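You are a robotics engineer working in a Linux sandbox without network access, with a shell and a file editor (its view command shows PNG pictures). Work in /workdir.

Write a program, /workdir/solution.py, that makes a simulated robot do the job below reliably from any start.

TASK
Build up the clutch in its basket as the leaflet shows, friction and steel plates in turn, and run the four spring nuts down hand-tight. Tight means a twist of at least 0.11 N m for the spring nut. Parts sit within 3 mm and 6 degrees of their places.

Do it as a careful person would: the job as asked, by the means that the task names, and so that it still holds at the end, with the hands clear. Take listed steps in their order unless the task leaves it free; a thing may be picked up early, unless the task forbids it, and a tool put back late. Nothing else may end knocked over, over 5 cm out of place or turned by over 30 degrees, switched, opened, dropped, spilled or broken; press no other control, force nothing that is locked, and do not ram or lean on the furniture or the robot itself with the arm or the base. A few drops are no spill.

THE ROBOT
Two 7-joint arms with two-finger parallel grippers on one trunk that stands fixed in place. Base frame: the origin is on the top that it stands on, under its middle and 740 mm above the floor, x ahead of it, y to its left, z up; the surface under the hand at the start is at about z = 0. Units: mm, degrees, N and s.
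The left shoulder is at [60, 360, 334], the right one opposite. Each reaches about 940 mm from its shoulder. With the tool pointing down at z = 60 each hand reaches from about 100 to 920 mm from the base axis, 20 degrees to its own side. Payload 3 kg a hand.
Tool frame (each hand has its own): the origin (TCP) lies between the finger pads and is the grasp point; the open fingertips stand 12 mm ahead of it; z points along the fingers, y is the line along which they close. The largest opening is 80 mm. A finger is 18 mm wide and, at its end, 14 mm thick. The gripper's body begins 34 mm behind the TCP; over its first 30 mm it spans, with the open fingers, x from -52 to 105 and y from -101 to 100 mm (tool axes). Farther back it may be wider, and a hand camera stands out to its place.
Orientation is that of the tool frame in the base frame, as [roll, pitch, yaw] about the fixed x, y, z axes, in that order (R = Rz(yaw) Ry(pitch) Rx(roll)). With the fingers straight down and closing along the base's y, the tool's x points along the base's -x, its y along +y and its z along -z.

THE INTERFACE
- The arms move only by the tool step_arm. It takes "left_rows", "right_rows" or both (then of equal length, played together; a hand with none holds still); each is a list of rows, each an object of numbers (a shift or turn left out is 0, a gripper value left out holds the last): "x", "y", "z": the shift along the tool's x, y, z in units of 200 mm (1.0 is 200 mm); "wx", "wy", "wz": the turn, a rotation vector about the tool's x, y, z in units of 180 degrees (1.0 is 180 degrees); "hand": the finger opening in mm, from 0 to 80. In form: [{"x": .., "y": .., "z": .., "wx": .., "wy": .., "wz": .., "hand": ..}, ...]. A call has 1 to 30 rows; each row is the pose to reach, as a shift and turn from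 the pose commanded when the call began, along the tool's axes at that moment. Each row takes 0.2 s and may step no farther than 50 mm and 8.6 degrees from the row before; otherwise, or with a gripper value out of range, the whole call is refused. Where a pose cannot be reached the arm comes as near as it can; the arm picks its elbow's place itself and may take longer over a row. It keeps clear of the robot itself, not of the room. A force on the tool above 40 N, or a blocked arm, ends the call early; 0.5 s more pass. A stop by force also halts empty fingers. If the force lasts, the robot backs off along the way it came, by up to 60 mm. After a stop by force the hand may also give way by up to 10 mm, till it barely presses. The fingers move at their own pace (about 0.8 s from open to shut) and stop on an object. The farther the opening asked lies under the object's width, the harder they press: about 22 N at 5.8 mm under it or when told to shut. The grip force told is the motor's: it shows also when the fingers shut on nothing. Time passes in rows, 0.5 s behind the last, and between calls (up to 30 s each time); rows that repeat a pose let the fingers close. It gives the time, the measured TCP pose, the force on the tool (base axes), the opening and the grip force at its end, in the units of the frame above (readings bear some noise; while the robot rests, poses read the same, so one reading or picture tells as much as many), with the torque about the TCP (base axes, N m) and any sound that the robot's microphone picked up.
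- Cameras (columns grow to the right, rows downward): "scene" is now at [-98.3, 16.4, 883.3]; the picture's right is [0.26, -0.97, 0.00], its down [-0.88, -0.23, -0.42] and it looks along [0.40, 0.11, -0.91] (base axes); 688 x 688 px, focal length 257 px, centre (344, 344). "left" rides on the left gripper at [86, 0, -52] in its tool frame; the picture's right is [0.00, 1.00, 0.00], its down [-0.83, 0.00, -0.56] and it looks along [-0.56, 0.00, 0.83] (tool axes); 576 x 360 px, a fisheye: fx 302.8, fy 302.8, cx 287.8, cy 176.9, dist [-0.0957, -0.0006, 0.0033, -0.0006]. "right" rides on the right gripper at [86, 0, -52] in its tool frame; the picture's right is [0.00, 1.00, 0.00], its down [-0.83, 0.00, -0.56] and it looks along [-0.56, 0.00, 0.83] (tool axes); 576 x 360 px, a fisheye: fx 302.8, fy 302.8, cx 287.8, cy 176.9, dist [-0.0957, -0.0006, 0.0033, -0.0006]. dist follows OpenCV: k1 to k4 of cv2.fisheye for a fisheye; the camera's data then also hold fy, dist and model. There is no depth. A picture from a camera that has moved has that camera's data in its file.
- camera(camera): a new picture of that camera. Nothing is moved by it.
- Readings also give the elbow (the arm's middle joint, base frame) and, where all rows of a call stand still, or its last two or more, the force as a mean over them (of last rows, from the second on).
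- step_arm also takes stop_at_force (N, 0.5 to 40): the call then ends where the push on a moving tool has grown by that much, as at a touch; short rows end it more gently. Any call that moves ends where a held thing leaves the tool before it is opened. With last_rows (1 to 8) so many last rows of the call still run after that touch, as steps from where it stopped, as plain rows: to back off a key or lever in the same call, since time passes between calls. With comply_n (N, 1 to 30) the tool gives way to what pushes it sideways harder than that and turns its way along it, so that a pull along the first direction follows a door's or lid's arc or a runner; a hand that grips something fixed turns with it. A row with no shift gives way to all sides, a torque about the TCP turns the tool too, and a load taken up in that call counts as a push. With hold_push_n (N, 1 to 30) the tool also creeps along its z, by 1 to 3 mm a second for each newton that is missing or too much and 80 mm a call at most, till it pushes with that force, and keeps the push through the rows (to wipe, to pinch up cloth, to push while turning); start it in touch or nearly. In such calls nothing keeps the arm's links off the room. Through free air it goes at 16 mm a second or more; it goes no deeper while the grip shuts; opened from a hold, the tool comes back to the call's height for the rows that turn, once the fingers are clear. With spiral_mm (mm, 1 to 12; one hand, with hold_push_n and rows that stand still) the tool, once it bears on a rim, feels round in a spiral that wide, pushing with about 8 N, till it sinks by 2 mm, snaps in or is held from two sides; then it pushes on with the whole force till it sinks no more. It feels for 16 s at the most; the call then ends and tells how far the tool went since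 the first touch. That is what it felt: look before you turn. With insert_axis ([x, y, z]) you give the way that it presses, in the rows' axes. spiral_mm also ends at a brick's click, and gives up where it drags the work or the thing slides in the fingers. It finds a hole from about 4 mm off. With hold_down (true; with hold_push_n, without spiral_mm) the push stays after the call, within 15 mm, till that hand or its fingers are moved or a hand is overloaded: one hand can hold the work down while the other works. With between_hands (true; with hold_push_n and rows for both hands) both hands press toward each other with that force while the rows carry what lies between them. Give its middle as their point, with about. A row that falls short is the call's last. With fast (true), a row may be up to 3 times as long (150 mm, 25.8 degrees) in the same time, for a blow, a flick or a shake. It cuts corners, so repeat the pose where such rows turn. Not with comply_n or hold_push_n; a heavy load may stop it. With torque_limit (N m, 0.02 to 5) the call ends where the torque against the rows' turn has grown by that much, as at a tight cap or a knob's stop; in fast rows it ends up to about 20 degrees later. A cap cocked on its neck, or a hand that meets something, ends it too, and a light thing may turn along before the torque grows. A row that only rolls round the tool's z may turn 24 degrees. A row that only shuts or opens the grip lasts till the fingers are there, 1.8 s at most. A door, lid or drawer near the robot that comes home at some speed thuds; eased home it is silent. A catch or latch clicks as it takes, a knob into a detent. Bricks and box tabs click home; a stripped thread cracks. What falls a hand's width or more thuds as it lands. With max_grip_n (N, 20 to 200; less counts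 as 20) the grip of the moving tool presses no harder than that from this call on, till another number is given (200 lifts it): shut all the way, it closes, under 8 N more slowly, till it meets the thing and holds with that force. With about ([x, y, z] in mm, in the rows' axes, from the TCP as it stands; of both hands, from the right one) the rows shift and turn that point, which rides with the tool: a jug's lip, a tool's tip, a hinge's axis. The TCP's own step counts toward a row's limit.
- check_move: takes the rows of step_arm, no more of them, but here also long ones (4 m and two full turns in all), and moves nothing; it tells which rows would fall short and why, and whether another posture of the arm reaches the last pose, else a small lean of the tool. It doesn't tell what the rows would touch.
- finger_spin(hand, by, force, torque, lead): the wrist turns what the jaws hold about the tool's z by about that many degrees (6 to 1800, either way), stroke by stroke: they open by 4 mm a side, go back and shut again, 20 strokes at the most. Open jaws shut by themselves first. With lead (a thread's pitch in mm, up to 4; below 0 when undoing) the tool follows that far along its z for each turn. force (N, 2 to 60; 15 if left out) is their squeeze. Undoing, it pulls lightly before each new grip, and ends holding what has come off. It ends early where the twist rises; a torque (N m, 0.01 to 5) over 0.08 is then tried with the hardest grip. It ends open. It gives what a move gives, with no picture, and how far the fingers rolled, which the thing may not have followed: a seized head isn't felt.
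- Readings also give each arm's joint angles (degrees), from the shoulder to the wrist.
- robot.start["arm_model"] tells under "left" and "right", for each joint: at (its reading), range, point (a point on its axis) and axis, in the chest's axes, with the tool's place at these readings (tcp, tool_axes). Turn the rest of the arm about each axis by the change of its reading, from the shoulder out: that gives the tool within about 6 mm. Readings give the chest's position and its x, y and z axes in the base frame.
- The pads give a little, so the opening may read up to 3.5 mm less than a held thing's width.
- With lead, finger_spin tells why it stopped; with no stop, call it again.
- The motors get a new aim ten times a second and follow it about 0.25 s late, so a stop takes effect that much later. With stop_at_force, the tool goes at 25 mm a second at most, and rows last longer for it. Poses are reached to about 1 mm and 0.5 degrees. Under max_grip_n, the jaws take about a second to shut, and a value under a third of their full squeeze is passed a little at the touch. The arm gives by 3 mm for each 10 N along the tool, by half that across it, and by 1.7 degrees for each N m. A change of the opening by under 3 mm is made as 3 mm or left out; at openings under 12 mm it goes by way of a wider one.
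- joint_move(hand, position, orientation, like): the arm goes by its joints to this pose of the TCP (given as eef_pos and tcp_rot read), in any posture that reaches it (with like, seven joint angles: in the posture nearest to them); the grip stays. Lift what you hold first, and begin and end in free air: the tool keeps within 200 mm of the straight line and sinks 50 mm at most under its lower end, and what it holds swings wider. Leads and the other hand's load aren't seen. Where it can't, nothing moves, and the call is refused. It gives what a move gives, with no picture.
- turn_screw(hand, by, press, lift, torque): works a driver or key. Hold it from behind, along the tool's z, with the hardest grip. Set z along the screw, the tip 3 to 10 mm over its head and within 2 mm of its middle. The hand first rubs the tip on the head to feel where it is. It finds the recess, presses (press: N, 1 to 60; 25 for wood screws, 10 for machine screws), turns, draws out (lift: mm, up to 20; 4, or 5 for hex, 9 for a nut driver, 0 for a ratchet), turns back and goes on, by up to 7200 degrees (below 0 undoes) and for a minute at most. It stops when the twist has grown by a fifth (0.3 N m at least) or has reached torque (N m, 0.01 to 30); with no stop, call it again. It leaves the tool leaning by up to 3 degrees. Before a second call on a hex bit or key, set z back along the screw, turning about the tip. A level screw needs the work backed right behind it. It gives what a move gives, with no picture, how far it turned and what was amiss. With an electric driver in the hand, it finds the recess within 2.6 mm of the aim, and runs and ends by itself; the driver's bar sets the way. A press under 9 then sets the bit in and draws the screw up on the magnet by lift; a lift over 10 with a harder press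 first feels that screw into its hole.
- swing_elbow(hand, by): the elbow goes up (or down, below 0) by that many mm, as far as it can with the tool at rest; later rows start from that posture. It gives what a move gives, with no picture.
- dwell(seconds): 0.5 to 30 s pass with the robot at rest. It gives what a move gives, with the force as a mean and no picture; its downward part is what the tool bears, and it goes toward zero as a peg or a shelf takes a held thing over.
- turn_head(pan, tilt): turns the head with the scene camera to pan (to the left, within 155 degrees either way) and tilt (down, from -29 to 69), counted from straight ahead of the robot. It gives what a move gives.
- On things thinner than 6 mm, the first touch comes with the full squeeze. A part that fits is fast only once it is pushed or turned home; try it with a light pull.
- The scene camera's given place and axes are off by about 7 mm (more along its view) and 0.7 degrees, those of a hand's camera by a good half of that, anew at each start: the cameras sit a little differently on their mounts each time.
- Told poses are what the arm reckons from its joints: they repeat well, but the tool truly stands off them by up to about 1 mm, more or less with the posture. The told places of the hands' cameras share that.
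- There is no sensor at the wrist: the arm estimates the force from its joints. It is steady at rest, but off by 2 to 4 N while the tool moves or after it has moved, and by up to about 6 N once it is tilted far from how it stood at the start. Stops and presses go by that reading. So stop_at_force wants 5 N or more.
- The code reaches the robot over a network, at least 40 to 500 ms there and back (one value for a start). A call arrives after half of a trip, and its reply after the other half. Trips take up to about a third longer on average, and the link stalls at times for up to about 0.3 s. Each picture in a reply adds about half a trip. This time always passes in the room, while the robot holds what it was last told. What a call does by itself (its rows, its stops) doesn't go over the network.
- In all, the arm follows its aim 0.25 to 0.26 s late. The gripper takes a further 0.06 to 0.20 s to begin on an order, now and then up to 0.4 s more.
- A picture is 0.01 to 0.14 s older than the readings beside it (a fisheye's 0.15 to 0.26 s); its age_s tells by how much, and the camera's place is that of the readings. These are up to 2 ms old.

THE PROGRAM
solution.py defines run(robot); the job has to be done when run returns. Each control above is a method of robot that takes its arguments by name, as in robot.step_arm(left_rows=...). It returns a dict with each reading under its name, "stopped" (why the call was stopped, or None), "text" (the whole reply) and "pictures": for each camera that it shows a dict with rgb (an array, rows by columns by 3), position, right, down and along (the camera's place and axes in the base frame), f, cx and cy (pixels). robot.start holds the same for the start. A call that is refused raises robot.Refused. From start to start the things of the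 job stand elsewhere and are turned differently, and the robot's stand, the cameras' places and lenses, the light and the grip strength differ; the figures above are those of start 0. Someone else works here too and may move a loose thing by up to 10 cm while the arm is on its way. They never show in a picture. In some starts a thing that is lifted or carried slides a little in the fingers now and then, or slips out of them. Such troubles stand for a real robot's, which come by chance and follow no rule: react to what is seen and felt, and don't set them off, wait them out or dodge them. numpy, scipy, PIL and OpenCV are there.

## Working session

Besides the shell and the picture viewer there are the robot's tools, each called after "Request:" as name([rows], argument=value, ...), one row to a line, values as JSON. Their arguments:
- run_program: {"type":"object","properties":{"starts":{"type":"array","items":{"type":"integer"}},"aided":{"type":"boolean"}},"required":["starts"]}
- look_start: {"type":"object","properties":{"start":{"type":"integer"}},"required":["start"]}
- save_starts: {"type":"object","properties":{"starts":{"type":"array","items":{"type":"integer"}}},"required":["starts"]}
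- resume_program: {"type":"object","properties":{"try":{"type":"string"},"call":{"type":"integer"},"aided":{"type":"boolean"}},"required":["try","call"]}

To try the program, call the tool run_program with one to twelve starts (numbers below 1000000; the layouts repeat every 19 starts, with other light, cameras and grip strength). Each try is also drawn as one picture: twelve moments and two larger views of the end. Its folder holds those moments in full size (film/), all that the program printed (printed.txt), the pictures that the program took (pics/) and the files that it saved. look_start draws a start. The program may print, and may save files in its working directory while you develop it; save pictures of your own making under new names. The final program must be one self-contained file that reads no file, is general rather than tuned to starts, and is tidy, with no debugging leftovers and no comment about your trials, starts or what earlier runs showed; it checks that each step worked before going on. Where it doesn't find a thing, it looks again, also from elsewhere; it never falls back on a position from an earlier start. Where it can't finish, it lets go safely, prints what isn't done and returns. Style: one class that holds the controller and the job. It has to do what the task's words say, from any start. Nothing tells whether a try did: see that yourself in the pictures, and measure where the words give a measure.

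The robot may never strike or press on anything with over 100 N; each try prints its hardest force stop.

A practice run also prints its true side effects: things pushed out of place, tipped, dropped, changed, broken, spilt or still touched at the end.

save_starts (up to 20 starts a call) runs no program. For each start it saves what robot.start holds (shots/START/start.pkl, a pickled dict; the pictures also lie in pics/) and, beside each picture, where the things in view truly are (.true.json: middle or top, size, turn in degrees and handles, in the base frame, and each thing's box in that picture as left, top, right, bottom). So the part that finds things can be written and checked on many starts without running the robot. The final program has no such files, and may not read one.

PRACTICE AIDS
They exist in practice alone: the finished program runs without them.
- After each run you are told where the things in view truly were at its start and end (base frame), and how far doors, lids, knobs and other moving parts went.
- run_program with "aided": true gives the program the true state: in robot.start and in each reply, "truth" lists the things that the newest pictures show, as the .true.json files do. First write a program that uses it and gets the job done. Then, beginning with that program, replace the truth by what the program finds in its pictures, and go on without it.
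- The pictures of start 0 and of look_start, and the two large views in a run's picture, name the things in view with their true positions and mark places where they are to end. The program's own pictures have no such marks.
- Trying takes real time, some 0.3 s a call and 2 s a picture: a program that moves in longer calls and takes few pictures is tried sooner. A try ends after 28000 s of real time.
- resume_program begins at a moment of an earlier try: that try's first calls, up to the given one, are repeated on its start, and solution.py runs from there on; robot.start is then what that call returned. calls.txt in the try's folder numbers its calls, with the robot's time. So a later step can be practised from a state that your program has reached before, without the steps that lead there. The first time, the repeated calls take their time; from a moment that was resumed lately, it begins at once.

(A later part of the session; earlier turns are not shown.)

Request:
run_program(starts=[20,21,23,24,25,26,27,28,29,30,31,32], aided=true)

```text
start 20: the program ran to its end; ended at 1744 s after 462 calls; force stops 0; side effects: none; picture: runs/025_start20/film.png
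truly, at the start (base frame, mm): thrust washer middle [340.0, 5.0, 18.0], turned -90.0 degrees; clutch hub middle [243.0, 290.0, 39.0], turned 180.0 degrees; friction plate middle [460.0, 450.0, 18.0], turned -90.0 degrees; steel plate middle [460.0, -30.0, 17.0], turned -90.0 degrees; friction plate middle [460.0, 290.0, 18.0], turned -90.0 degrees; steel plate middle [460.0, -190.0, 17.0], turned -90.0 degrees; friction plate middle [460.0, 130.0, 18.0], turned -90.0 degrees; pressure plate middle [277.0, 512.0, 17.0], turned 95.0 degrees; lifter plate middle [260.0, -5.0, 14.0], turned -90.0 degrees; clutch spring middle [286.0, -305.0, 12.0], turned 36.0 degrees; clutch spring middle [207.0, -145.0, 21.0], turned 162.0 degrees; clutch spring middle [269.0, -207.0, 21.0], turned -47.0 degrees; clutch spring middle [316.0, -125.0, 21.0], turned -178.0 degrees; release bearing middle [355.0, -105.0, 14.0], turned -90.0 degrees; push pin middle [367.0, -164.0, 18.0], turned 18.0 degrees; clutch leaflet middle [660.0, 130.0, 133.0], turned -90.0 degrees
truly, at the end (base frame, mm): clutch hub middle [282.0, 130.0, 75.0], turned 180.0 degrees; friction plate middle [282.0, 130.0, 61.0], turned -89.0 degrees; steel plate middle [282.0, 130.0, 54.0], turned -89.0 degrees; friction plate middle [282.0, 130.0, 56.0], turned -89.0 degrees; steel plate middle [282.0, 130.0, 58.0], turned -89.0 degrees; friction plate middle [282.0, 130.0, 51.0], turned -89.0 degrees; pressure plate middle [282.0, 130.0, 70.0], turned 1.0 degrees; lifter plate middle [282.0, 130.0, 95.0], turned 0.0 degrees; release bearing middle [282.0, 130.0, 100.0], turned -67.0 degrees; push pin middle [281.0, 129.0, 105.0], turned 35.0 degrees; spring nut middle [300.0, 111.0, 102.0], turned 3.0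 degrees; spring nut middle [264.0, 111.0, 102.0], turned -11.0 degrees; spring nut middle [264.0, 148.0, 102.0], turned 2.0 degrees; folded work t-shirt middle [554.0, -639.0, 29.0], turned -89.0 degrees; folded work t-shirt middle [571.0, -634.0, 9.0], turned -91.0 degrees; orange work t-shirt middle [182.0, -643.0, 48.0], its own corners (two of the hem, then the upper outer ends) [[181.0, -515.0, 14.0], [207.0, -651.0, 6.0], [60.0, -540.0, 5.0], [247.0, -564.0, 5.0]], the middle of its top edge [153.0, -772.0, 9.0], 13% lying open
The clutch is built up and its nuts are tight.
fitted 19 calls 462 t 1744 cpu 35 mem 248

start 21: the program ran to its end; ended at 1803 s after 503 calls; force stops 0; side effects: none; picture: runs/025_start21/film.png
truly, at the start (base frame, mm): thrust washer middle [340.0, 5.0, 18.0], turned -90.0 degrees; clutch hub middle [309.0, 289.0, 39.0], turned -153.0 degrees; friction plate middle [460.0, 450.0, 18.0], turned -90.0 degrees; steel plate middle [460.0, -30.0, 17.0], turned -90.0 degrees; friction plate middle [460.0, 290.0, 18.0], turned -90.0 degrees; steel plate middle [460.0, -190.0, 17.0], turned -90.0 degrees; friction plate middle [460.0, 130.0, 18.0], turned -90.0 degrees; pressure plate middle [258.0, 446.0, 17.0], turned 85.0 degrees; lifter plate middle [260.0, -5.0, 14.0], turned -90.0 degrees; clutch spring middle [129.0, -99.0, 12.0], turned 153.0 degrees; clutch spring middle [159.0, -178.0, 12.0], turned -117.0 degrees; clutch spring middle [280.0, -260.0, 21.0], turned -47.0 degrees; clutch spring middle [219.0, -99.0, 21.0], turned 120.0 degrees; release bearing middle [355.0, -91.0, 14.0], turned 105.0 degrees; push pin middle [313.0, -64.0, 18.0], turned 63.0 degrees; spring nut middle [227.0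, -308.0, 8.0], turned 164.0 degrees
truly, at the end (base frame, mm): friction plate middle [282.0, 130.0, 56.0], turned -91.0 degrees; friction plate middle [282.0, 130.0, 51.0], turned -91.0 degrees; friction plate middle [282.0, 130.0, 61.0], turned -91.0 degrees; pressure plate middle [282.0, 131.0, 70.0], turned -1.0 degrees; lifter plate middle [282.0, 131.0, 95.0], turned -2.0 degrees; release bearing middle [282.0, 130.0, 100.0], turned 120.0 degrees; push pin middle [282.0, 130.0, 105.0], turned 63.0 degrees; spring nut middle [300.0, 111.0, 102.0], turned -130.0 degrees; folded work t-shirt middle [554.0, -639.0, 29.0], turned -89.0 degrees; folded work t-shirt middle [571.0, -634.0, 9.0], turned -91.0 degrees; orange work t-shirt middle [182.0, -643.0, 48.0], its own corners (two of the hem, then the upper outer ends) [[181.0, -515.0, 14.0], [207.0, -651.0, 6.0], [60.0, -540.0, 5.0], [247.0, -564.0, 5.0]], the middle of its top edge [153.0, -772.0, 9.0], 13% lying open
The clutch is built up and its nuts are tight.
fitted 19 calls 503 t 1803 cpu 39 mem 246

start 23: the program ran to its end; ended at 1588 s after 532 calls; force stops 0; side effects: none; picture: runs/025_start23/film.png
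truly, at the start (base frame, mm): thrust washer middle [340.0, 5.0, 18.0], turned -90.0 degrees; clutch hub middle [272.0, 333.0, 39.0], turned 88.0 degrees; friction plate middle [460.0, 450.0, 18.0], turned -90.0 degrees; steel plate middle [460.0, -30.0, 17.0], turned -90.0 degrees; friction plate middle [460.0, 290.0, 18.0], turned -90.0 degrees; steel plate middle [460.0, -190.0, 17.0], turned -90.0 degrees; friction plate middle [460.0, 130.0, 18.0], turned -90.0 degrees; pressure plate middle [323.0, 498.0, 17.0], turned 92.0 degrees; lifter plate middle [260.0, -5.0, 14.0], turned -90.0 degrees; clutch spring middle [279.0, -191.0, 21.0], turned 172.0 degrees; clutch spring middle [201.0, -92.0, 21.0], turned 58.0 degrees; clutch spring middle [181.0, -243.0, 9.0], turned -90.0 degrees; clutch spring middle [318.0, -308.0, 12.0], turned -13.0 degrees; release bearing middle [355.0, -105.0, 14.0], turned -90.0 degrees; push pin middle [466.0, -110.0, 18.0], turned -131.0 degrees; spring nut middle [79.0, -241.0, 8.0], turned -16.0 degrees
truly, at the end (base frame, mm): clutch hub middle [282.0, 130.0, 75.0], turned 88.0 degrees; friction plate middle [282.0, 130.0, 61.0], turned -91.0 degrees; steel plate middle [282.0, 130.0, 54.0], turned -93.0 degrees; friction plate middle [282.0, 130.0, 56.0], turned -91.0 degrees; steel plate middle [282.0, 130.0, 58.0], turned -91.0 degrees; friction plate middle [282.0, 130.0, 51.0], turned -91.0 degrees; pressure plate middle [282.0, 131.0, 70.0], turned -1.0 degrees; lifter plate middle [282.0, 131.0, 95.0], turned -2.0 degrees; release bearing middle [282.0, 131.0, 100.0], turned -75.0 degrees; push pin middle [282.0, 131.0, 105.0], turned -101.0 degrees; spring nut middle [300.0, 111.0, 102.0], turned 20.0 degrees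; spring nut middle [265.0, 149.0, 102.0], turned -154.0 degrees; spring nut middle [263.0, 112.0, 102.0], turned 152.0 degrees; spring nut middle [301.0, 148.0, 102.0], turned -170.0 degrees; folded work t-shirt middle [554.0, -639.0, 29.0], turned -89.0 degrees; folded work t-shirt middle [571.0, -634.0, 9.0], turned -91.0 degrees
The clutch is built up and its nuts are tight.
fitted 19 calls 532 t 1588 cpu 38 mem 243

start 24: the program ran to its end; ended at 1685 s after 587 calls; force stops 0; side effects: none; picture: runs/025_start24/film.png
truly, at the start (base frame, mm): thrust washer middle [340.0, 5.0, 18.0], turned -90.0 degrees; clutch hub middle [308.0, 290.0, 39.0], turned -109.0 degrees; friction plate middle [460.0, 450.0, 18.0], turned -90.0 degrees; steel plate middle [460.0, -30.0, 17.0], turned -90.0 degrees; friction plate middle [460.0, 290.0, 18.0], turned -90.0 degrees; steel plate middle [460.0, -190.0, 17.0], turned -90.0 degrees; friction plate middle [460.0, 130.0, 18.0], turned -90.0 degrees; pressure plate middle [248.0, 525.0, 17.0], turned 47.0 degrees; lifter plate middle [260.0, -5.0, 14.0], turned -90.0 degrees; clutch spring middle [312.0, -281.0, 21.0], turned 104.0 degrees; clutch spring middle [257.0, -123.0, 21.0], turned -48.0 degrees; clutch spring middle [259.0, -254.0, 21.0], turned -161.0 degrees; clutch spring middle [152.0, -254.0, 12.0], turned -134.0 degrees; release bearing middle [350.0, -46.0, 14.0], turned -6.0 degrees; push pin middle [338.0, -235.0, 18.0], turned 29.0 degrees; spring nut middle [117.0, -148.0, 8.0], turned -32.0 degrees
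truly, at the end (base frame, mm): clutch hub middle [283.0, 130.0, 75.0], turned -90.0 degrees; friction plate middle [282.0, 130.0, 56.0], turned -90.0 degrees; friction plate middle [282.0, 130.0, 51.0], turned -90.0 degrees; friction plate middle [282.0, 131.0, 61.0], turned -90.0 degrees; pressure plate middle [282.0, 130.0, 70.0], turned -90.0 degrees; lifter plate middle [282.0, 131.0, 95.0], turned 0.0 degrees; clutch spring middle [300.0, 148.0, 78.0], turned 164.0 degrees; clutch spring middle [264.0, 149.0, 78.0], turned -2.0 degrees; clutch spring middle [263.0, 112.0, 78.0], turned -100.0 degrees; clutch spring middle [301.0, 111.0, 78.0], turned -102.0 degrees; release bearing middle [282.0, 131.0, 100.0], turned 9.0 degrees; push pin middle [282.0, 131.0, 105.0], turned 43.0 degrees; spring nut middle [264.0, 112.0, 102.0], turned -25.0 degrees; spring nut middle [264.0, 149.0, 102.0], turned -106.0 degrees; spring nut middle [301.0, 112.0, 102.0], turned 24.0 degrees; spring nut middle [301.0, 149.0, 102.0], turned -108.0 degrees
The clutch is built up and its nuts are tight.
fitted 19 calls 587 t 1685 cpu 45 mem 246

start 25: the program ran to its end; ended at 1573 s after 976 calls; force stops 0; side effects: none; picture: runs/025_start25/film.png
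truly, at the start (base frame, mm): thrust washer middle [340.0, 5.0, 18.0], turned -90.0 degrees; clutch hub middle [233.0, 312.0, 39.0], turned 89.0 degrees; friction plate middle [460.0, 450.0, 18.0], turned -90.0 degrees; steel plate middle [460.0, -30.0, 17.0], turned -90.0 degrees; friction plate middle [460.0, 290.0, 18.0], turned -90.0 degrees; steel plate middle [460.0, -190.0, 17.0], turned -90.0 degrees; friction plate middle [460.0, 130.0, 18.0], turned -90.0 degrees; pressure plate middle [262.0, 510.0, 17.0], turned -35.0 degrees; lifter plate middle [260.0, -5.0, 14.0], turned -90.0 degrees; clutch spring middle [259.0, -241.0, 21.0], turned 167.0 degrees; clutch spring middle [296.0, -289.0, 21.0], turned 102.0 degrees; clutch spring middle [131.0, -189.0, 12.0], turned -143.0 degrees; clutch spring middle [201.0, -203.0, 21.0], turned 161.0 degrees; release bearing middle [359.0, -68.0, 14.0], turned -27.0 degrees; push pin middle [338.0, -169.0, 18.0], turned -1.0 degrees; spring nut middle [77.0, -248.0, 8.0], turned 62.0 degrees
truly, at the end (base frame, mm): clutch hub middle [282.0, 130.0, 76.0], turned 87.0 degrees; friction plate middle [282.0, 130.0, 61.0], turned -90.0 degrees; friction plate middle [282.0, 130.0, 56.0], turned -90.0 degrees; friction plate middle [282.0, 130.0, 51.0], turned -91.0 degrees; pressure plate middle [282.0, 131.0, 70.0], turned 176.0 degrees; lifter plate middle [282.0, 131.0, 95.0], turned -3.0 degrees; clutch spring middle [263.0, 114.0, 78.0], turned -132.0 degrees; clutch spring middle [301.0, 148.0, 78.0], turned 160.0 degrees; clutch spring middle [265.0, 150.0, 78.0], turned -53.0 degrees; clutch spring middle [299.0, 111.0, 78.0], turned -138.0 degrees; release bearing middle [359.0, -68.0, 14.0], turned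 -27.0 degrees; push pin middle [338.0, -169.0, 18.0], turned -1.0 degrees; spring nut middle [302.0, 147.0, 102.0], turned -143.0 degrees; spring nut middle [263.0, 113.0, 102.0], turned 83.0 degrees; spring nut middle [376.0, 51.0, 17.0], turned -30.0 degrees; spring nut middle [77.0, -248.0, 8.0], turned 62.0 degrees
Not finished: the nut could not be fitted. Still to fit: nut, nut, bearing, pin
fitted 15 calls 976 t 1573 cpu 69 mem 241

start 26: the program ran to its end; ended at 1660 s after 548 calls; force stops 0; side effects: none; picture: runs/025_start26/film.png
truly, at the start (base frame, mm): thrust washer middle [290.0, 5.0, 18.0], turned -90.0 degrees; clutch hub middle [232.0, 295.0, 39.0], turned -90.0 degrees; friction plate middle [410.0, 450.0, 18.0], turned -90.0 degrees; steel plate middle [410.0, -30.0, 17.0], turned -90.0 degrees; friction plate middle [410.0, 290.0, 18.0], turned -90.0 degrees; steel plate middle [410.0, -190.0, 17.0], turned -90.0 degrees; friction plate middle [410.0, 130.0, 18.0], turned -90.0 degrees; pressure plate middle [265.0, 451.0, 17.0], turned 0.0 degrees; lifter plate middle [210.0, -5.0, 14.0], turned -90.0 degrees; clutch spring middle [107.0, -97.0, 12.0], turned 65.0 degrees; clutch spring middle [199.0, -136.0, 21.0], turned -17.0 degrees; clutch spring middle [241.0, -167.0, 21.0], turned -136.0 degrees; clutch spring middle [140.0, -196.0, 12.0], turned -175.0 degrees; release bearing middle [293.0, -122.0, 14.0], turned -36.0 degrees; spring nut middle [129.0, -243.0, 8.0], turned 90.0 degrees; spring nut middle [172.0, -280.0, 17.0], turned 43.0 degrees
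truly, at the end (base frame, mm): clutch hub middle [232.0, 130.0, 75.0], turned -92.0 degrees; friction plate middle [232.0, 130.0, 61.0], turned -90.0 degrees; friction plate middle [232.0, 130.0, 56.0], turned -91.0 degrees; friction plate middle [232.0, 130.0, 51.0], turned -91.0 degrees; pressure plate middle [232.0, 130.0, 70.0], turned -91.0 degrees; lifter plate middle [231.0, 130.0, 95.0], turned -2.0 degrees; release bearing middle [230.0, 130.0, 100.0], turned -23.0 degrees; push pin middle [230.0, 130.0, 105.0], turned -169.0 degrees; spring nut middle [213.0, 112.0, 102.0], turned -73.0 degrees; spring nut middle [250.0, 111.0, 102.0], turned -168.0 degrees; spring nut middle [251.0, 148.0, 102.0], turned 19.0 degrees; spring nut middle [214.0, 149.0, 102.0], turned 117.0 degrees; folded work t-shirt middle [504.0, -639.0, 29.0], turned -89.0 degrees; folded work t-shirt middle [521.0, -634.0, 9.0], turned -91.0 degrees
The clutch is built up and its nuts are tight.
fitted 19 calls 548 t 1660 cpu 37 mem 241

start 27: the program ran to its end; ended at 550 s after 375 calls; force stops 0; side effects: none; picture: runs/025_start27/film.png
truly, at the start (base frame, mm): thrust washer middle [340.0, 5.0, 18.0], turned -90.0 degrees; clutch hub middle [241.0, 279.0, 39.0], turned -83.0 degrees; friction plate middle [460.0, 450.0, 18.0], turned -90.0 degrees; steel plate middle [460.0, -30.0, 17.0], turned -90.0 degrees; friction plate middle [460.0, 290.0, 18.0], turned -90.0 degrees; steel plate middle [460.0, -190.0, 17.0], turned -90.0 degrees; friction plate middle [460.0, 130.0, 18.0], turned -90.0 degrees; pressure plate middle [307.0, 470.0, 17.0], turned -55.0 degrees; lifter plate middle [260.0, -5.0, 14.0], turned -90.0 degrees; clutch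 spring middle [317.0, -186.0, 21.0], turned -94.0 degrees; clutch spring middle [306.0, -117.0, 21.0], turned 99.0 degrees; clutch spring middle [129.0, -261.0, 12.0], turned -86.0 degrees; clutch spring middle [250.0, -103.0, 21.0], turned 29.0 degrees; release bearing middle [355.0, -105.0, 14.0], turned -90.0 degrees; push pin middle [472.0, -109.0, 18.0], turned 14.0 degrees; clutch leaflet middle [660.0, 130.0, 133.0], turned -90.0 degrees
truly, at the end (base frame, mm): clutch hub middle [282.0, 130.0, 76.0], turned -90.0 degrees; friction plate middle [283.0, 130.0, 56.0], turned -90.0 degrees; friction plate middle [282.0, 129.0, 52.0], turned -90.0 degrees; friction plate middle [281.0, 130.0, 61.0], turned -90.0 degrees; pressure plate middle [283.0, 130.0, 70.0], turned 179.0 degrees; lifter plate middle [260.0, -5.0, 14.0], turned -90.0 degrees; clutch spring middle [265.0, 148.0, 78.0], turned -35.0 degrees; clutch spring middle [265.0, 111.0, 78.0], turned 150.0 degrees; clutch spring middle [129.0, -261.0, 12.0], turned -86.0 degrees; clutch spring middle [301.0, 148.0, 78.0], turned 89.0 degrees; release bearing middle [355.0, -105.0, 14.0], turned -90.0 degrees; push pin middle [472.0, -109.0, 18.0], turned 14.0 degrees; spring nut middle [129.0, -143.0, 8.0], turned -174.0 degrees; spring nut middle [204.0, -219.0, 17.0], turned -63.0 degrees; spring nut middle [95.0, -252.0, 8.0], turned 0.0 degrees; spring nut middle [183.0, -176.0, 8.0], turned -89.0 degrees
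Not finished: no spring can be taken. Still to fit: spring, lifter, nut, nut, nut, nut, bearing, pin
fitted 11 calls 375 t 530 cpu 33 mem 247

start 28: the program ran to its end; ended at 2034 s after 557 calls; force stops 1, the hardest at 40 N; side effects: none; picture: runs/025_start28/film.png
truly, at the start (base frame, mm): thrust washer middle [340.0, 5.0, 18.0], turned -90.0 degrees; clutch hub middle [265.0, 290.0, 39.0], turned 58.0 degrees; friction plate middle [460.0, 450.0, 18.0], turned -90.0 degrees; steel plate middle [460.0, -30.0, 17.0], turned -90.0 degrees; friction plate middle [460.0, 290.0, 18.0], turned -90.0 degrees; steel plate middle [460.0, -190.0, 17.0], turned -90.0 degrees; friction plate middle [460.0, 130.0, 18.0], turned -90.0 degrees; pressure plate middle [278.0, 540.0, 17.0], turned -7.0 degrees; lifter plate middle [260.0, -5.0, 14.0], turned -90.0 degrees; clutch spring middle [229.0, -231.0, 21.0], turned -85.0 degrees; clutch spring middle [176.0, -83.0, 9.0], turned -91.0 degrees; clutch spring middle [258.0, -280.0, 21.0], turned 10.0 degrees; clutch spring middle [218.0, -161.0, 21.0], turned -91.0 degrees; release bearing middle [326.0, -88.0, 14.0], turned -117.0 degrees; push pin middle [328.0, -155.0, 18.0], turned -35.0 degrees; spring nut middle [280.0, -190.0, 17.0], turned 78.0 degrees
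truly, at the end (base frame, mm): clutch hub middle [282.0, 130.0, 75.0], turned 88.0 degrees; friction plate middle [282.0, 130.0, 56.0], turned -91.0 degrees; friction plate middle [282.0, 130.0, 51.0], turned -91.0 degrees; friction plate middle [282.0, 130.0, 61.0], turned -91.0 degrees; pressure plate middle [282.0, 130.0, 70.0], turned -91.0 degrees; lifter plate middle [283.0, 131.0, 95.0], turned -3.0 degrees; clutch spring middle [263.0, 113.0, 78.0], turned -26.0 degrees; clutch spring middle [300.0, 111.0, 78.0], turned 134.0 degrees; clutch spring middle [301.0, 148.0, 78.0], turned 70.0 degrees; clutch spring middle [265.0, 149.0, 78.0], turned -35.0 degrees; release bearing middle [283.0, 131.0, 100.0], turned -58.0 degrees; push pin middle [283.0, 131.0, 105.0], turned -35.0 degrees; spring nut middle [301.0, 148.0, 102.0], turned -176.0 degrees; spring nut middle [265.0, 149.0, 102.0], turned 85.0 degrees; spring nut middle [300.0, 111.0, 102.0], turned 109.0 degrees; spring nut middle [263.0, 112.0, 102.0], turned 1.0 degrees
The clutch is built up and its nuts are tight.
fitted 19 calls 557 t 2034 cpu 41 mem 246

start 29: the program ran to its end; ended at 630 s after 358 calls; force stops 1, the hardest at 40 N; side effects: none; picture: runs/025_start29/film.png
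truly, at the start (base frame, mm): thrust washer middle [340.0, 5.0, 18.0], turned -90.0 degrees; clutch hub middle [238.0, 286.0, 39.0], turned 103.0 degrees; friction plate middle [460.0, 450.0, 18.0], turned -90.0 degrees; steel plate middle [460.0, -30.0, 17.0], turned -90.0 degrees; friction plate middle [460.0, 290.0, 18.0], turned -90.0 degrees; steel plate middle [460.0, -190.0, 17.0], turned -90.0 degrees; friction plate middle [460.0, 130.0, 18.0], turned -90.0 degrees; pressure plate middle [266.0, 536.0, 17.0], turned -80.0 degrees; lifter plate middle [260.0, -5.0, 14.0], turned -90.0 degrees; clutch spring middle [240.0, -164.0, 21.0], turned -16.0 degrees; clutch spring middle [293.0, -98.0, 21.0], turned -45.0 degrees; clutch spring middle [166.0, -237.0, 12.0], turned 21.0 degrees; clutch spring middle [134.0, -195.0, 12.0], turned -172.0 degrees; release bearing middle [370.0, -165.0, 14.0], turned 73.0 degrees; push pin middle [319.0, -46.0, 18.0], turned 31.0 degrees; spring nut middle [214.0, -129.0, 17.0], turned 19.0 degrees
truly, at the end (base frame, mm): clutch hub middle [282.0, 130.0, 76.0], turned 90.0 degrees; friction plate middle [282.0, 130.0, 56.0], turned -90.0 degrees; steel plate middle [282.0, 130.0, 54.0], turned -90.0 degrees; friction plate middle [282.0, 130.0, 52.0], turned -90.0 degrees; steel plate middle [282.0, 130.0, 58.0], turned -90.0 degrees; friction plate middle [282.0, 130.0, 61.0], turned -90.0 degrees; pressure plate middle [282.0, 130.0, 70.0], turned -180.0 degrees; lifter plate middle [260.0, -5.0, 14.0], turned -90.0 degrees; clutch spring middle [301.0, 149.0, 78.0], turned 42.0 degrees; clutch spring middle [263.0, 112.0, 78.0], turned 14.0 degrees; clutch spring middle [301.0, 111.0, 78.0], turned 65.0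 degrees; clutch spring middle [264.0, 148.0, 78.0], turned -97.0 degrees; release bearing middle [370.0, -165.0, 14.0], turned 73.0 degrees; push pin middle [319.0, -46.0, 18.0], turned 30.0 degrees; spring nut middle [214.0, -129.0, 17.0], turned 19.0 degrees; spring nut middle [151.0, -118.0, 8.0], turned -171.0 degrees
Not finished: no lifter can be taken. Still to fit: lifter, nut, nut, nut, nut, bearing, pin
fitted 12 calls 358 t 630 cpu 28 mem 246

start 30: the program ran to its end; ended at 1987 s after 602 calls; force stops 1, the hardest at 40 N; side effects: none; picture: runs/025_start30/film.png
truly, at the start (base frame, mm): thrust washer middle [340.0, 5.0, 18.0], turned -90.0 degrees; clutch hub middle [256.0, 296.0, 39.0], turned 45.0 degrees; friction plate middle [460.0, 450.0, 18.0], turned -90.0 degrees; steel plate middle [460.0, -30.0, 17.0], turned -90.0 degrees; friction plate middle [460.0, 290.0, 18.0], turned -90.0 degrees; steel plate middle [460.0, -190.0, 17.0], turned -90.0 degrees; friction plate middle [460.0, 130.0, 18.0], turned -90.0 degrees; pressure plate middle [252.0, 491.0, 17.0], turned 149.0 degrees; lifter plate middle [260.0, -5.0, 14.0], turned -90.0 degrees; clutch spring middle [247.0, -130.0, 21.0], turned 149.0 degrees; clutch spring middle [214.0, -315.0, 9.0], turned 1.0 degrees; clutch spring middle [179.0, -175.0, 9.0], turned -90.0 degrees; clutch spring middle [258.0, -306.0, 12.0], turned -140.0 degrees; release bearing middle [351.0, -127.0, 14.0], turned 149.0 degrees; push pin middle [353.0, -71.0, 18.0], turned 178.0 degrees; spring nut middle [304.0, -307.0, 8.0], turned -179.0 degrees
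truly, at the end (base frame, mm): friction plate middle [282.0, 130.0, 56.0], turned -90.0 degrees; friction plate middle [282.0, 130.0, 51.0], turned -90.0 degrees; friction plate middle [282.0, 130.0, 61.0], turned -90.0 degrees; pressure plate middle [283.0, 130.0, 70.0], turned 0.0 degrees; lifter plate middle [283.0, 130.0, 95.0], turned 0.0 degrees; clutch spring middle [301.0, 148.0, 78.0], turned -143.0 degrees; clutch spring middle [265.0, 148.0, 78.0], turned -31.0 degrees; release bearing middle [282.0, 130.0, 100.0], turned 150.0 degrees; push pin middle [282.0, 129.0, 105.0], turned -167.0 degrees; spring nut middle [301.0, 111.0, 102.0], turned 12.0 degrees; spring nut middle [264.0, 112.0, 102.0], turned 80.0 degrees; spring nut middle [301.0, 148.0, 102.0], turned -56.0 degrees; spring nut middle [264.0, 148.0, 102.0], turned -47.0 degrees; folded work t-shirt middle [554.0, -639.0, 29.0], turned -89.0 degrees; folded work t-shirt middle [571.0, -634.0, 9.0], turned -91.0 degrees; orange work t-shirt middle [182.0, -643.0, 48.0], its own corners (two of the hem, then the upper outer ends) [[181.0, -515.0, 14.0], [207.0, -651.0, 6.0], [60.0, -540.0, 5.0], [247.0, -564.0, 5.0]], the middle of its top edge [153.0, -772.0, 9.0], 13% lying open
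The clutch is built up and its nuts are tight.
fitted 19 calls 602 t 1987 cpu 45 mem 248

start 31: the program ran to its end; ended at 141 s after 59 calls; force stops 0; side effects: none; picture: runs/025_start31/film.png
truly, at the start (base frame, mm): thrust washer middle [340.0, 5.0, 18.0], turned -90.0 degrees; clutch hub middle [236.0, 336.0, 39.0], turned 100.0 degrees; friction plate middle [460.0, 450.0, 18.0], turned -90.0 degrees; steel plate middle [460.0, -30.0, 17.0], turned -90.0 degrees; friction plate middle [460.0, 290.0, 18.0], turned -90.0 degrees; steel plate middle [460.0, -190.0, 17.0], turned -90.0 degrees; friction plate middle [460.0, 130.0, 18.0], turned -90.0 degrees; pressure plate middle [222.0, 516.0, 17.0], turned 52.0 degrees; lifter plate middle [260.0, -5.0, 14.0], turned -90.0 degrees; clutch spring middle [274.0, -112.0, 21.0], turned -90.0 degrees; clutch spring middle [269.0, -168.0, 21.0], turned 135.0 degrees; clutch spring middle [159.0, -224.0, 12.0], turned 114.0 degrees; clutch spring middle [55.0, -239.0, 12.0], turned 168.0 degrees; release bearing middle [372.0, -113.0, 14.0], turned 171.0 degrees; push pin middle [336.0, -64.0, 18.0], turned 45.0 degrees; spring nut middle [316.0, -199.0, 17.0], turned -122.0 degrees
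truly, at the end (base frame, mm): thrust washer middle [282.0, 130.0, 45.0], turned -90.0 degrees; clutch hub middle [236.0, 336.0, 39.0], turned 100.0 degrees; friction plate middle [460.0, 450.0, 18.0], turned -90.0 degrees; steel plate middle [460.0, -30.0, 17.0], turned -90.0 degrees; friction plate middle [460.0, 290.0, 18.0], turned -90.0 degrees; steel plate middle [460.0, -190.0, 17.0], turned -90.0 degrees; friction plate middle [460.0, 130.0, 18.0], turned -90.0 degrees; pressure plate middle [222.0, 516.0, 17.0], turned 52.0 degrees; lifter plate middle [260.0, -5.0, 14.0], turned -90.0 degrees; clutch spring middle [274.0, -112.0, 21.0], turned -91.0 degrees; clutch spring middle [269.0, -168.0, 21.0], turned 135.0 degrees; clutch spring middle [159.0, -224.0, 12.0], turned 114.0 degrees; clutch spring middle [55.0, -239.0, 12.0], turned 168.0 degrees; release bearing middle [372.0, -113.0, 14.0], turned 171.0 degrees; push pin middle [336.0, -64.0, 18.0], turned 45.0 degrees; spring nut middle [316.0, -199.0, 17.0], turned -122.0 degrees
Not finished: no hub can be taken. Still to fit: hub, friction plate, steel plate, friction plate, steel plate, friction plate, pressure plate, spring, spring, spring, spring, lifter, nut, nut, nut, nut, bearing, pin
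fitted 1 calls 59 t 140 cpu 14 mem 248

start 32: the program ran to its end; ended at 594 s after 305 calls; force stops 0; side effects: none; picture: runs/025_start32/film.png
truly, at the start (base frame, mm): thrust washer middle [340.0, 5.0, 18.0], turned -90.0 degrees; clutch hub middle [282.0, 295.0, 39.0], turned -90.0 degrees; friction plate middle [460.0, 450.0, 18.0], turned -90.0 degrees; steel plate middle [460.0, -30.0, 17.0], turned -90.0 degrees; friction plate middle [460.0, 290.0, 18.0], turned -90.0 degrees; steel plate middle [460.0, -190.0, 17.0], turned -90.0 degrees; friction plate middle [460.0, 130.0, 18.0], turned -90.0 degrees; pressure plate middle [226.0, 439.0, 17.0], turned -26.0 degrees; lifter plate middle [260.0, -5.0, 14.0], turned -90.0 degrees; clutch spring middle [302.0, -105.0, 21.0], turned 54.0 degrees; clutch spring middle [238.0, -263.0, 21.0], turned -142.0 degrees; clutch spring middle [141.0, -275.0, 12.0], turned -77.0 degrees; clutch spring middle [231.0, -106.0, 21.0], turned 119.0 degrees; release bearing middle [348.0, -68.0, 14.0], turned -91.0 degrees; push pin middle [351.0, -174.0, 18.0], turned 52.0 degrees; spring nut middle [60.0, -188.0, 8.0], turned 122.0 degrees
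truly, at the end (base frame, mm): clutch hub middle [282.0, 130.0, 76.0], turned -91.0 degrees; friction plate middle [282.0, 130.0, 61.0], turned -90.0 degrees; friction plate middle [282.0, 130.0, 56.0], turned -91.0 degrees; friction plate middle [282.0, 130.0, 52.0], turned -91.0 degrees; pressure plate middle [282.0, 130.0, 70.0], turned 179.0 degrees; lifter plate middle [260.0, -5.0, 14.0], turned -90.0 degrees; clutch spring middle [264.0, 149.0, 78.0], turned 115.0 degrees; clutch spring middle [300.0, 149.0, 78.0], turned -83.0 degrees; clutch spring middle [141.0, -275.0, 12.0], turned -78.0 degrees; clutch spring middle [263.0, 113.0, 78.0], turned 179.0 degrees; release bearing middle [348.0, -68.0, 14.0], turned -91.0 degrees; push pin middle [351.0, -174.0, 18.0], turned 52.0 degrees; spring nut middle [60.0, -188.0, 8.0], turned 122.0 degrees; spring nut middle [310.0, -310.0, 8.0], turned 92.0 degrees; spring nut middle [144.0, -83.0, 8.0], turned 144.0 degrees; spring nut middle [138.0, -118.0, 8.0], turned 0.0 degrees
Not finished: the spring cannot be put down. Still to fit: spring, lifter, nut, nut, nut, nut, bearing, pin
fitted 11 calls 305 t 594 cpu 23 mem 248
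```

```bash
cd /workdir; ls; ls runs | tail -15; wc -l src/*.py; cat lg.sh; cat devrun.py
```

```text
__pycache__
all_truth.txt
ba.py
cam.py
clutch.py
core.py
dev.py
dev2.py
devrun.py
dv.py
dw.py
ed.py
kin.py
lg.sh
meas.py
mk.sh
mk0.sh
mon.txt
mont.py
mounts.pkl
parts0.py
pics
refit.pkl
refit.py
runs
shots
small.pkl
solution.py
src
start0
t1.py
t10.py
t2.py
t3.py
t4.py
t5.py
t6.py
t7.py
t8.py
t9.py
u1.py
u2.py
u3.py
u4.py
u5.py
u6.py
u7.py
u8.py
v
vis.py
vw.py
w1.py
w2.py
w3.py
w4.py
w5.py
w6.py
w7.py
x0.npy
xl.npy
xr.npy
024_start11
024_start3
024_start7
025_start20
025_start21
025_start23
025_start24
025_start25
025_start26
025_start27
025_start28
025_start29
025_start30
025_start31
025_start32
   74 src/a_geometry.py
  137 src/b_parts.py
  161 src/c_pictures.py
  100 src/d_room.py
  323 src/e_job.py
  454 src/f_work.py
 1249 total
#!/bin/sh
# compact view of a log
grep -av "gather" $1/log.txt | sed -e 's/site=<[^>]*> //; s/ ax [-0-9. ]*>/>/g; s/thing={.*} aim/aim/; s/stopped in row [0-9]* ([a-z]* hand): //; s/{kind=//; s/ pose=/ /' | grep -av "step_a [lr] .* w [0-9. ]*$" | cut -c1-${2:-250}
"""Development wrapper: traces the job into log.txt, pickles its state, resumes from a pickle."""
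import sys,os,pickle,time,traceback,resource,json
sys.path.insert(0,'/workdir')
import numpy as np
import clutch
from clutch import *
cv2.setNumThreads(1)
np.set_printoptions(precision=2,suppress=True,linewidth=220)
LOG=None
def log(*a): print(*a,file=LOG,flush=True)
NAMES={'thrust washer':'washer','clutch hub':'hub','lifter plate':'lifter','clutch spring':'spring','release bearing':'bearing','push pin':'pin','spring nut':'nut'}
def short(v):
    if isinstance(v,np.ndarray) and v.shape==(4,4):
        if v[2,2]<-0.3 and abs(v[2,1])<0.3: return '<%.1f %.1f %.1f yaw %.1f tilt %.1f>'%(*v[:3,3],heading(v),180-lean(v))
        return '<%.2f %.2f %.2f yaw %.1f lean %.1f ax %.2f %.2f>'%(*v[:3,3],heading(v),lean(v),*v[:2,2])
    if isinstance(v,Record):
        if hasattr(v,'rgb'): return 'view%s'%getattr(v,'n','')
        if hasattr(v,'slabs'): return 'part'
        return '{'+' '.join('%s=%s'%(k,short(x)) for k,x in vars(v).items() if k not in('body','votes','place','entry','on'))+'}'
    if isinstance(v,(list,tuple)): return '['+', '.join(map(short,v))+']' if len(v)<7 else '[..%d]'%len(v)
    if isinstance(v,np.ndarray) and v.size>20: return 'array'
    if isinstance(v,(float,np.floating)): return '%.2f'%v
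    return str(v)
class Spy:
    def __init__(s,robot,n=0): s.r=robot; s.start=robot.start; s.Refused=robot.Refused; s.n=n; s.truth=[]; s.t=0
    def __getattr__(s,name):
        def call(**kw):
            s.n+=1
            try: r=getattr(s.r,name)(**kw)
            except s.Refused as e: log('   #%d'%s.n,name,'REFUSED',e); raise
            s.t=r.get('time_s',s.t)
            if r.get('truth'): s.truth=r['truth']
            h='left' if 'left_rows' in kw or kw.get('hand')=='left' else 'right'
            extra={k:v for k,v in r.items() if not k.startswith(('left_','right_','chest','head','text','time','pict','stopped','truth')) and 'joints allow' not in k and k!='stops so far'}
            if name=='check_move':
                if 'every row' not in r['text']: log('   #%d check'%s.n,str(extra)[:330])
            elif name=='finger_spin': log('   #%d t%.0f'%(s.n,s.t),'spin',r[h+'_eef_pos'],r[h+'_tcp_rot'],'F',r[h+'_contact_force'],'M',r[h+'_wrist_torque'],'w',r[h+'_grip_width'],r['stopped'],extra)
            elif name!='camera' and (r['stopped'] or extra or name!='step_arm' or len(kw)>1 or (len(kw[h+'_rows'])==1 and 'hand' in kw[h+'_rows'][0])):
                log('   #%d t%.0f'%(s.n,s.t),name[:6],h[0],r[h+'_eef_pos'],'F',r[h+'_contact_force'],'M',r[h+'_wrist_torque'],'w',r[h+'_grip_width'],r[h+'_grip_force'],('aim '+short(s.job.aim[h])) if 0 else '',str(r['stopped'] or '').replace('the force on the tool changed by as much as was asked; the commanded pose now lies on the row\'s line, as far along as the tool got','FORCE')[:260],str(extra)[:300] if extra else '')
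            return r
        return call
class Dev(ClutchJob):
    def look(s,hand):
        v=super().look(hand); v.n=s.robot.n
        pickle.dump(dict(n=v.n,hand=hand,eye=v.eye,width=s.width(hand),tool=s.told(hand),mount=numbers(s.mount[hand]),position=v.position,truth=s.robot.truth,load=s.load and Record(**{k:x for k,x in vars(s.load).items() if k!='body'}),fitted=s.fitted,site=s.seen_site.get(hand),loose=s.loose),open('looks.pkl','ab'))
        return v
    def truth(s,kind,T):
        c=[t for t in s.robot.truth if NAMES.get(t['name'],t['name'])==kind]
        if c: t=min(c,key=lambda t:np.linalg.norm(t['centre']-T[:3,3])); log('      truth',kind,t['centre'],t['yaw'],t['tilt'])
    def work_on(s,step):
        pickle.dump({k:v for k,v in vars(s).items() if k not in('robot','state','floor')},open('job_%d.pkl'%s.robot.n,'wb'))
        log('== step',len(s.fitted),step.kind,'call',s.robot.n,'t %.0f cpu %.0f'%(s.robot.t,time.process_time()))
        if len(s.fitted)>s.stop_after: raise RuntimeError('dev stop')
        return super().work_on(step)
    def notice(s,view,wanted=None):
        old=list(s.loose); super().notice(view,wanted)
        for t in s.loose:
            if t is wanted or not any(t is o for o in old): log('   seen' if t is wanted else '   new',short(view),short(t))
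        for o in old:
            if not any(t is o for t in s.loose): log('   gone',short(view),short(o))
        if wanted: s.truth(wanted.kind,wanted.pose)
    def sight_assembly(s,view,kind,placed,*a,**k):
        r=super().sight_assembly(view,kind,placed,*a,**k); S=s.seen_site[view.hand]
        log('   sight',short(view),'moved',np.round(numbers(inverse(pose(*placed[:3,3]))@r.pose@inverse(placed)@pose(*placed[:3,3])),1),short(r.pose),r.shares,'site %.1f %.1f %.1f %.1f'%(*S[:3,3],heading(S)),*['%s %.1f %.1f %.1f'%(t.kind,*t.pose[:2,3],wrap(heading(t.pose),90)) for t in s.fitted if t.kind in('hub','lifter')]); s.truth(kind,r.pose); return r
    def park(s,hand):
        if hand not in s.parked: log('   park',hand,np.round(s.state[hand+'_joint angles']))
        super().park(hand)
def traced(name):
    f=getattr(Dev,name)
    def g(s,*a,**k):
        r=f(s,*a,**k); log('  ',name,' '.join(short(x) for x in a if isinstance(x,str)),'->',short(r)); return r
    setattr(Dev,name,g)
for n in 'plan pick measure_hold insert solve_mount find_basket lower tighten sits perched take_again settle'.split():
    if hasattr(Dev,n): traced(n)
def run(robot,resume=None,stop_after=99,hook=None):
    global LOG
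    LOG=open('log.txt','w')
    j=Dev(Spy(robot,int(resume.split('_')[-1][:-4]) if resume else 0)) if not resume or 'arm_model' in robot.start else None
    if resume:
        j=Dev.__new__(Dev); vars(j).update(pickle.load(open('/workdir/runs/'+resume,'rb'))); j.robot=Spy(robot,int(resume.split('_')[-1][:-4])); j.floor=np.zeros(MAP_SIZE,np.float32)
        keep=j.fitted,j.seen_site; j.set_site(j.site); j.fitted,j.seen_site=keep
        j.state=robot.start if 'left_eef_pos' in robot.start else j.robot.dwell(seconds=0.5)
    j.stop_after=stop_after
    try: (hook or Dev.run)(j)
    except Exception: log(traceback.format_exc()); print(traceback.format_exc()[-700:])
    if getattr(j.robot,'truth',None): log('END',[(t['name'],t['centre'],t['yaw'],t['tilt']) for t in j.robot.truth])
    print('fitted',len(j.fitted)-1,'calls',j.robot.n,'t %.0f cpu %.0f mem %d'%(j.robot.t,time.process_time(),resource.getrusage(0).ru_maxrss/1024))
```

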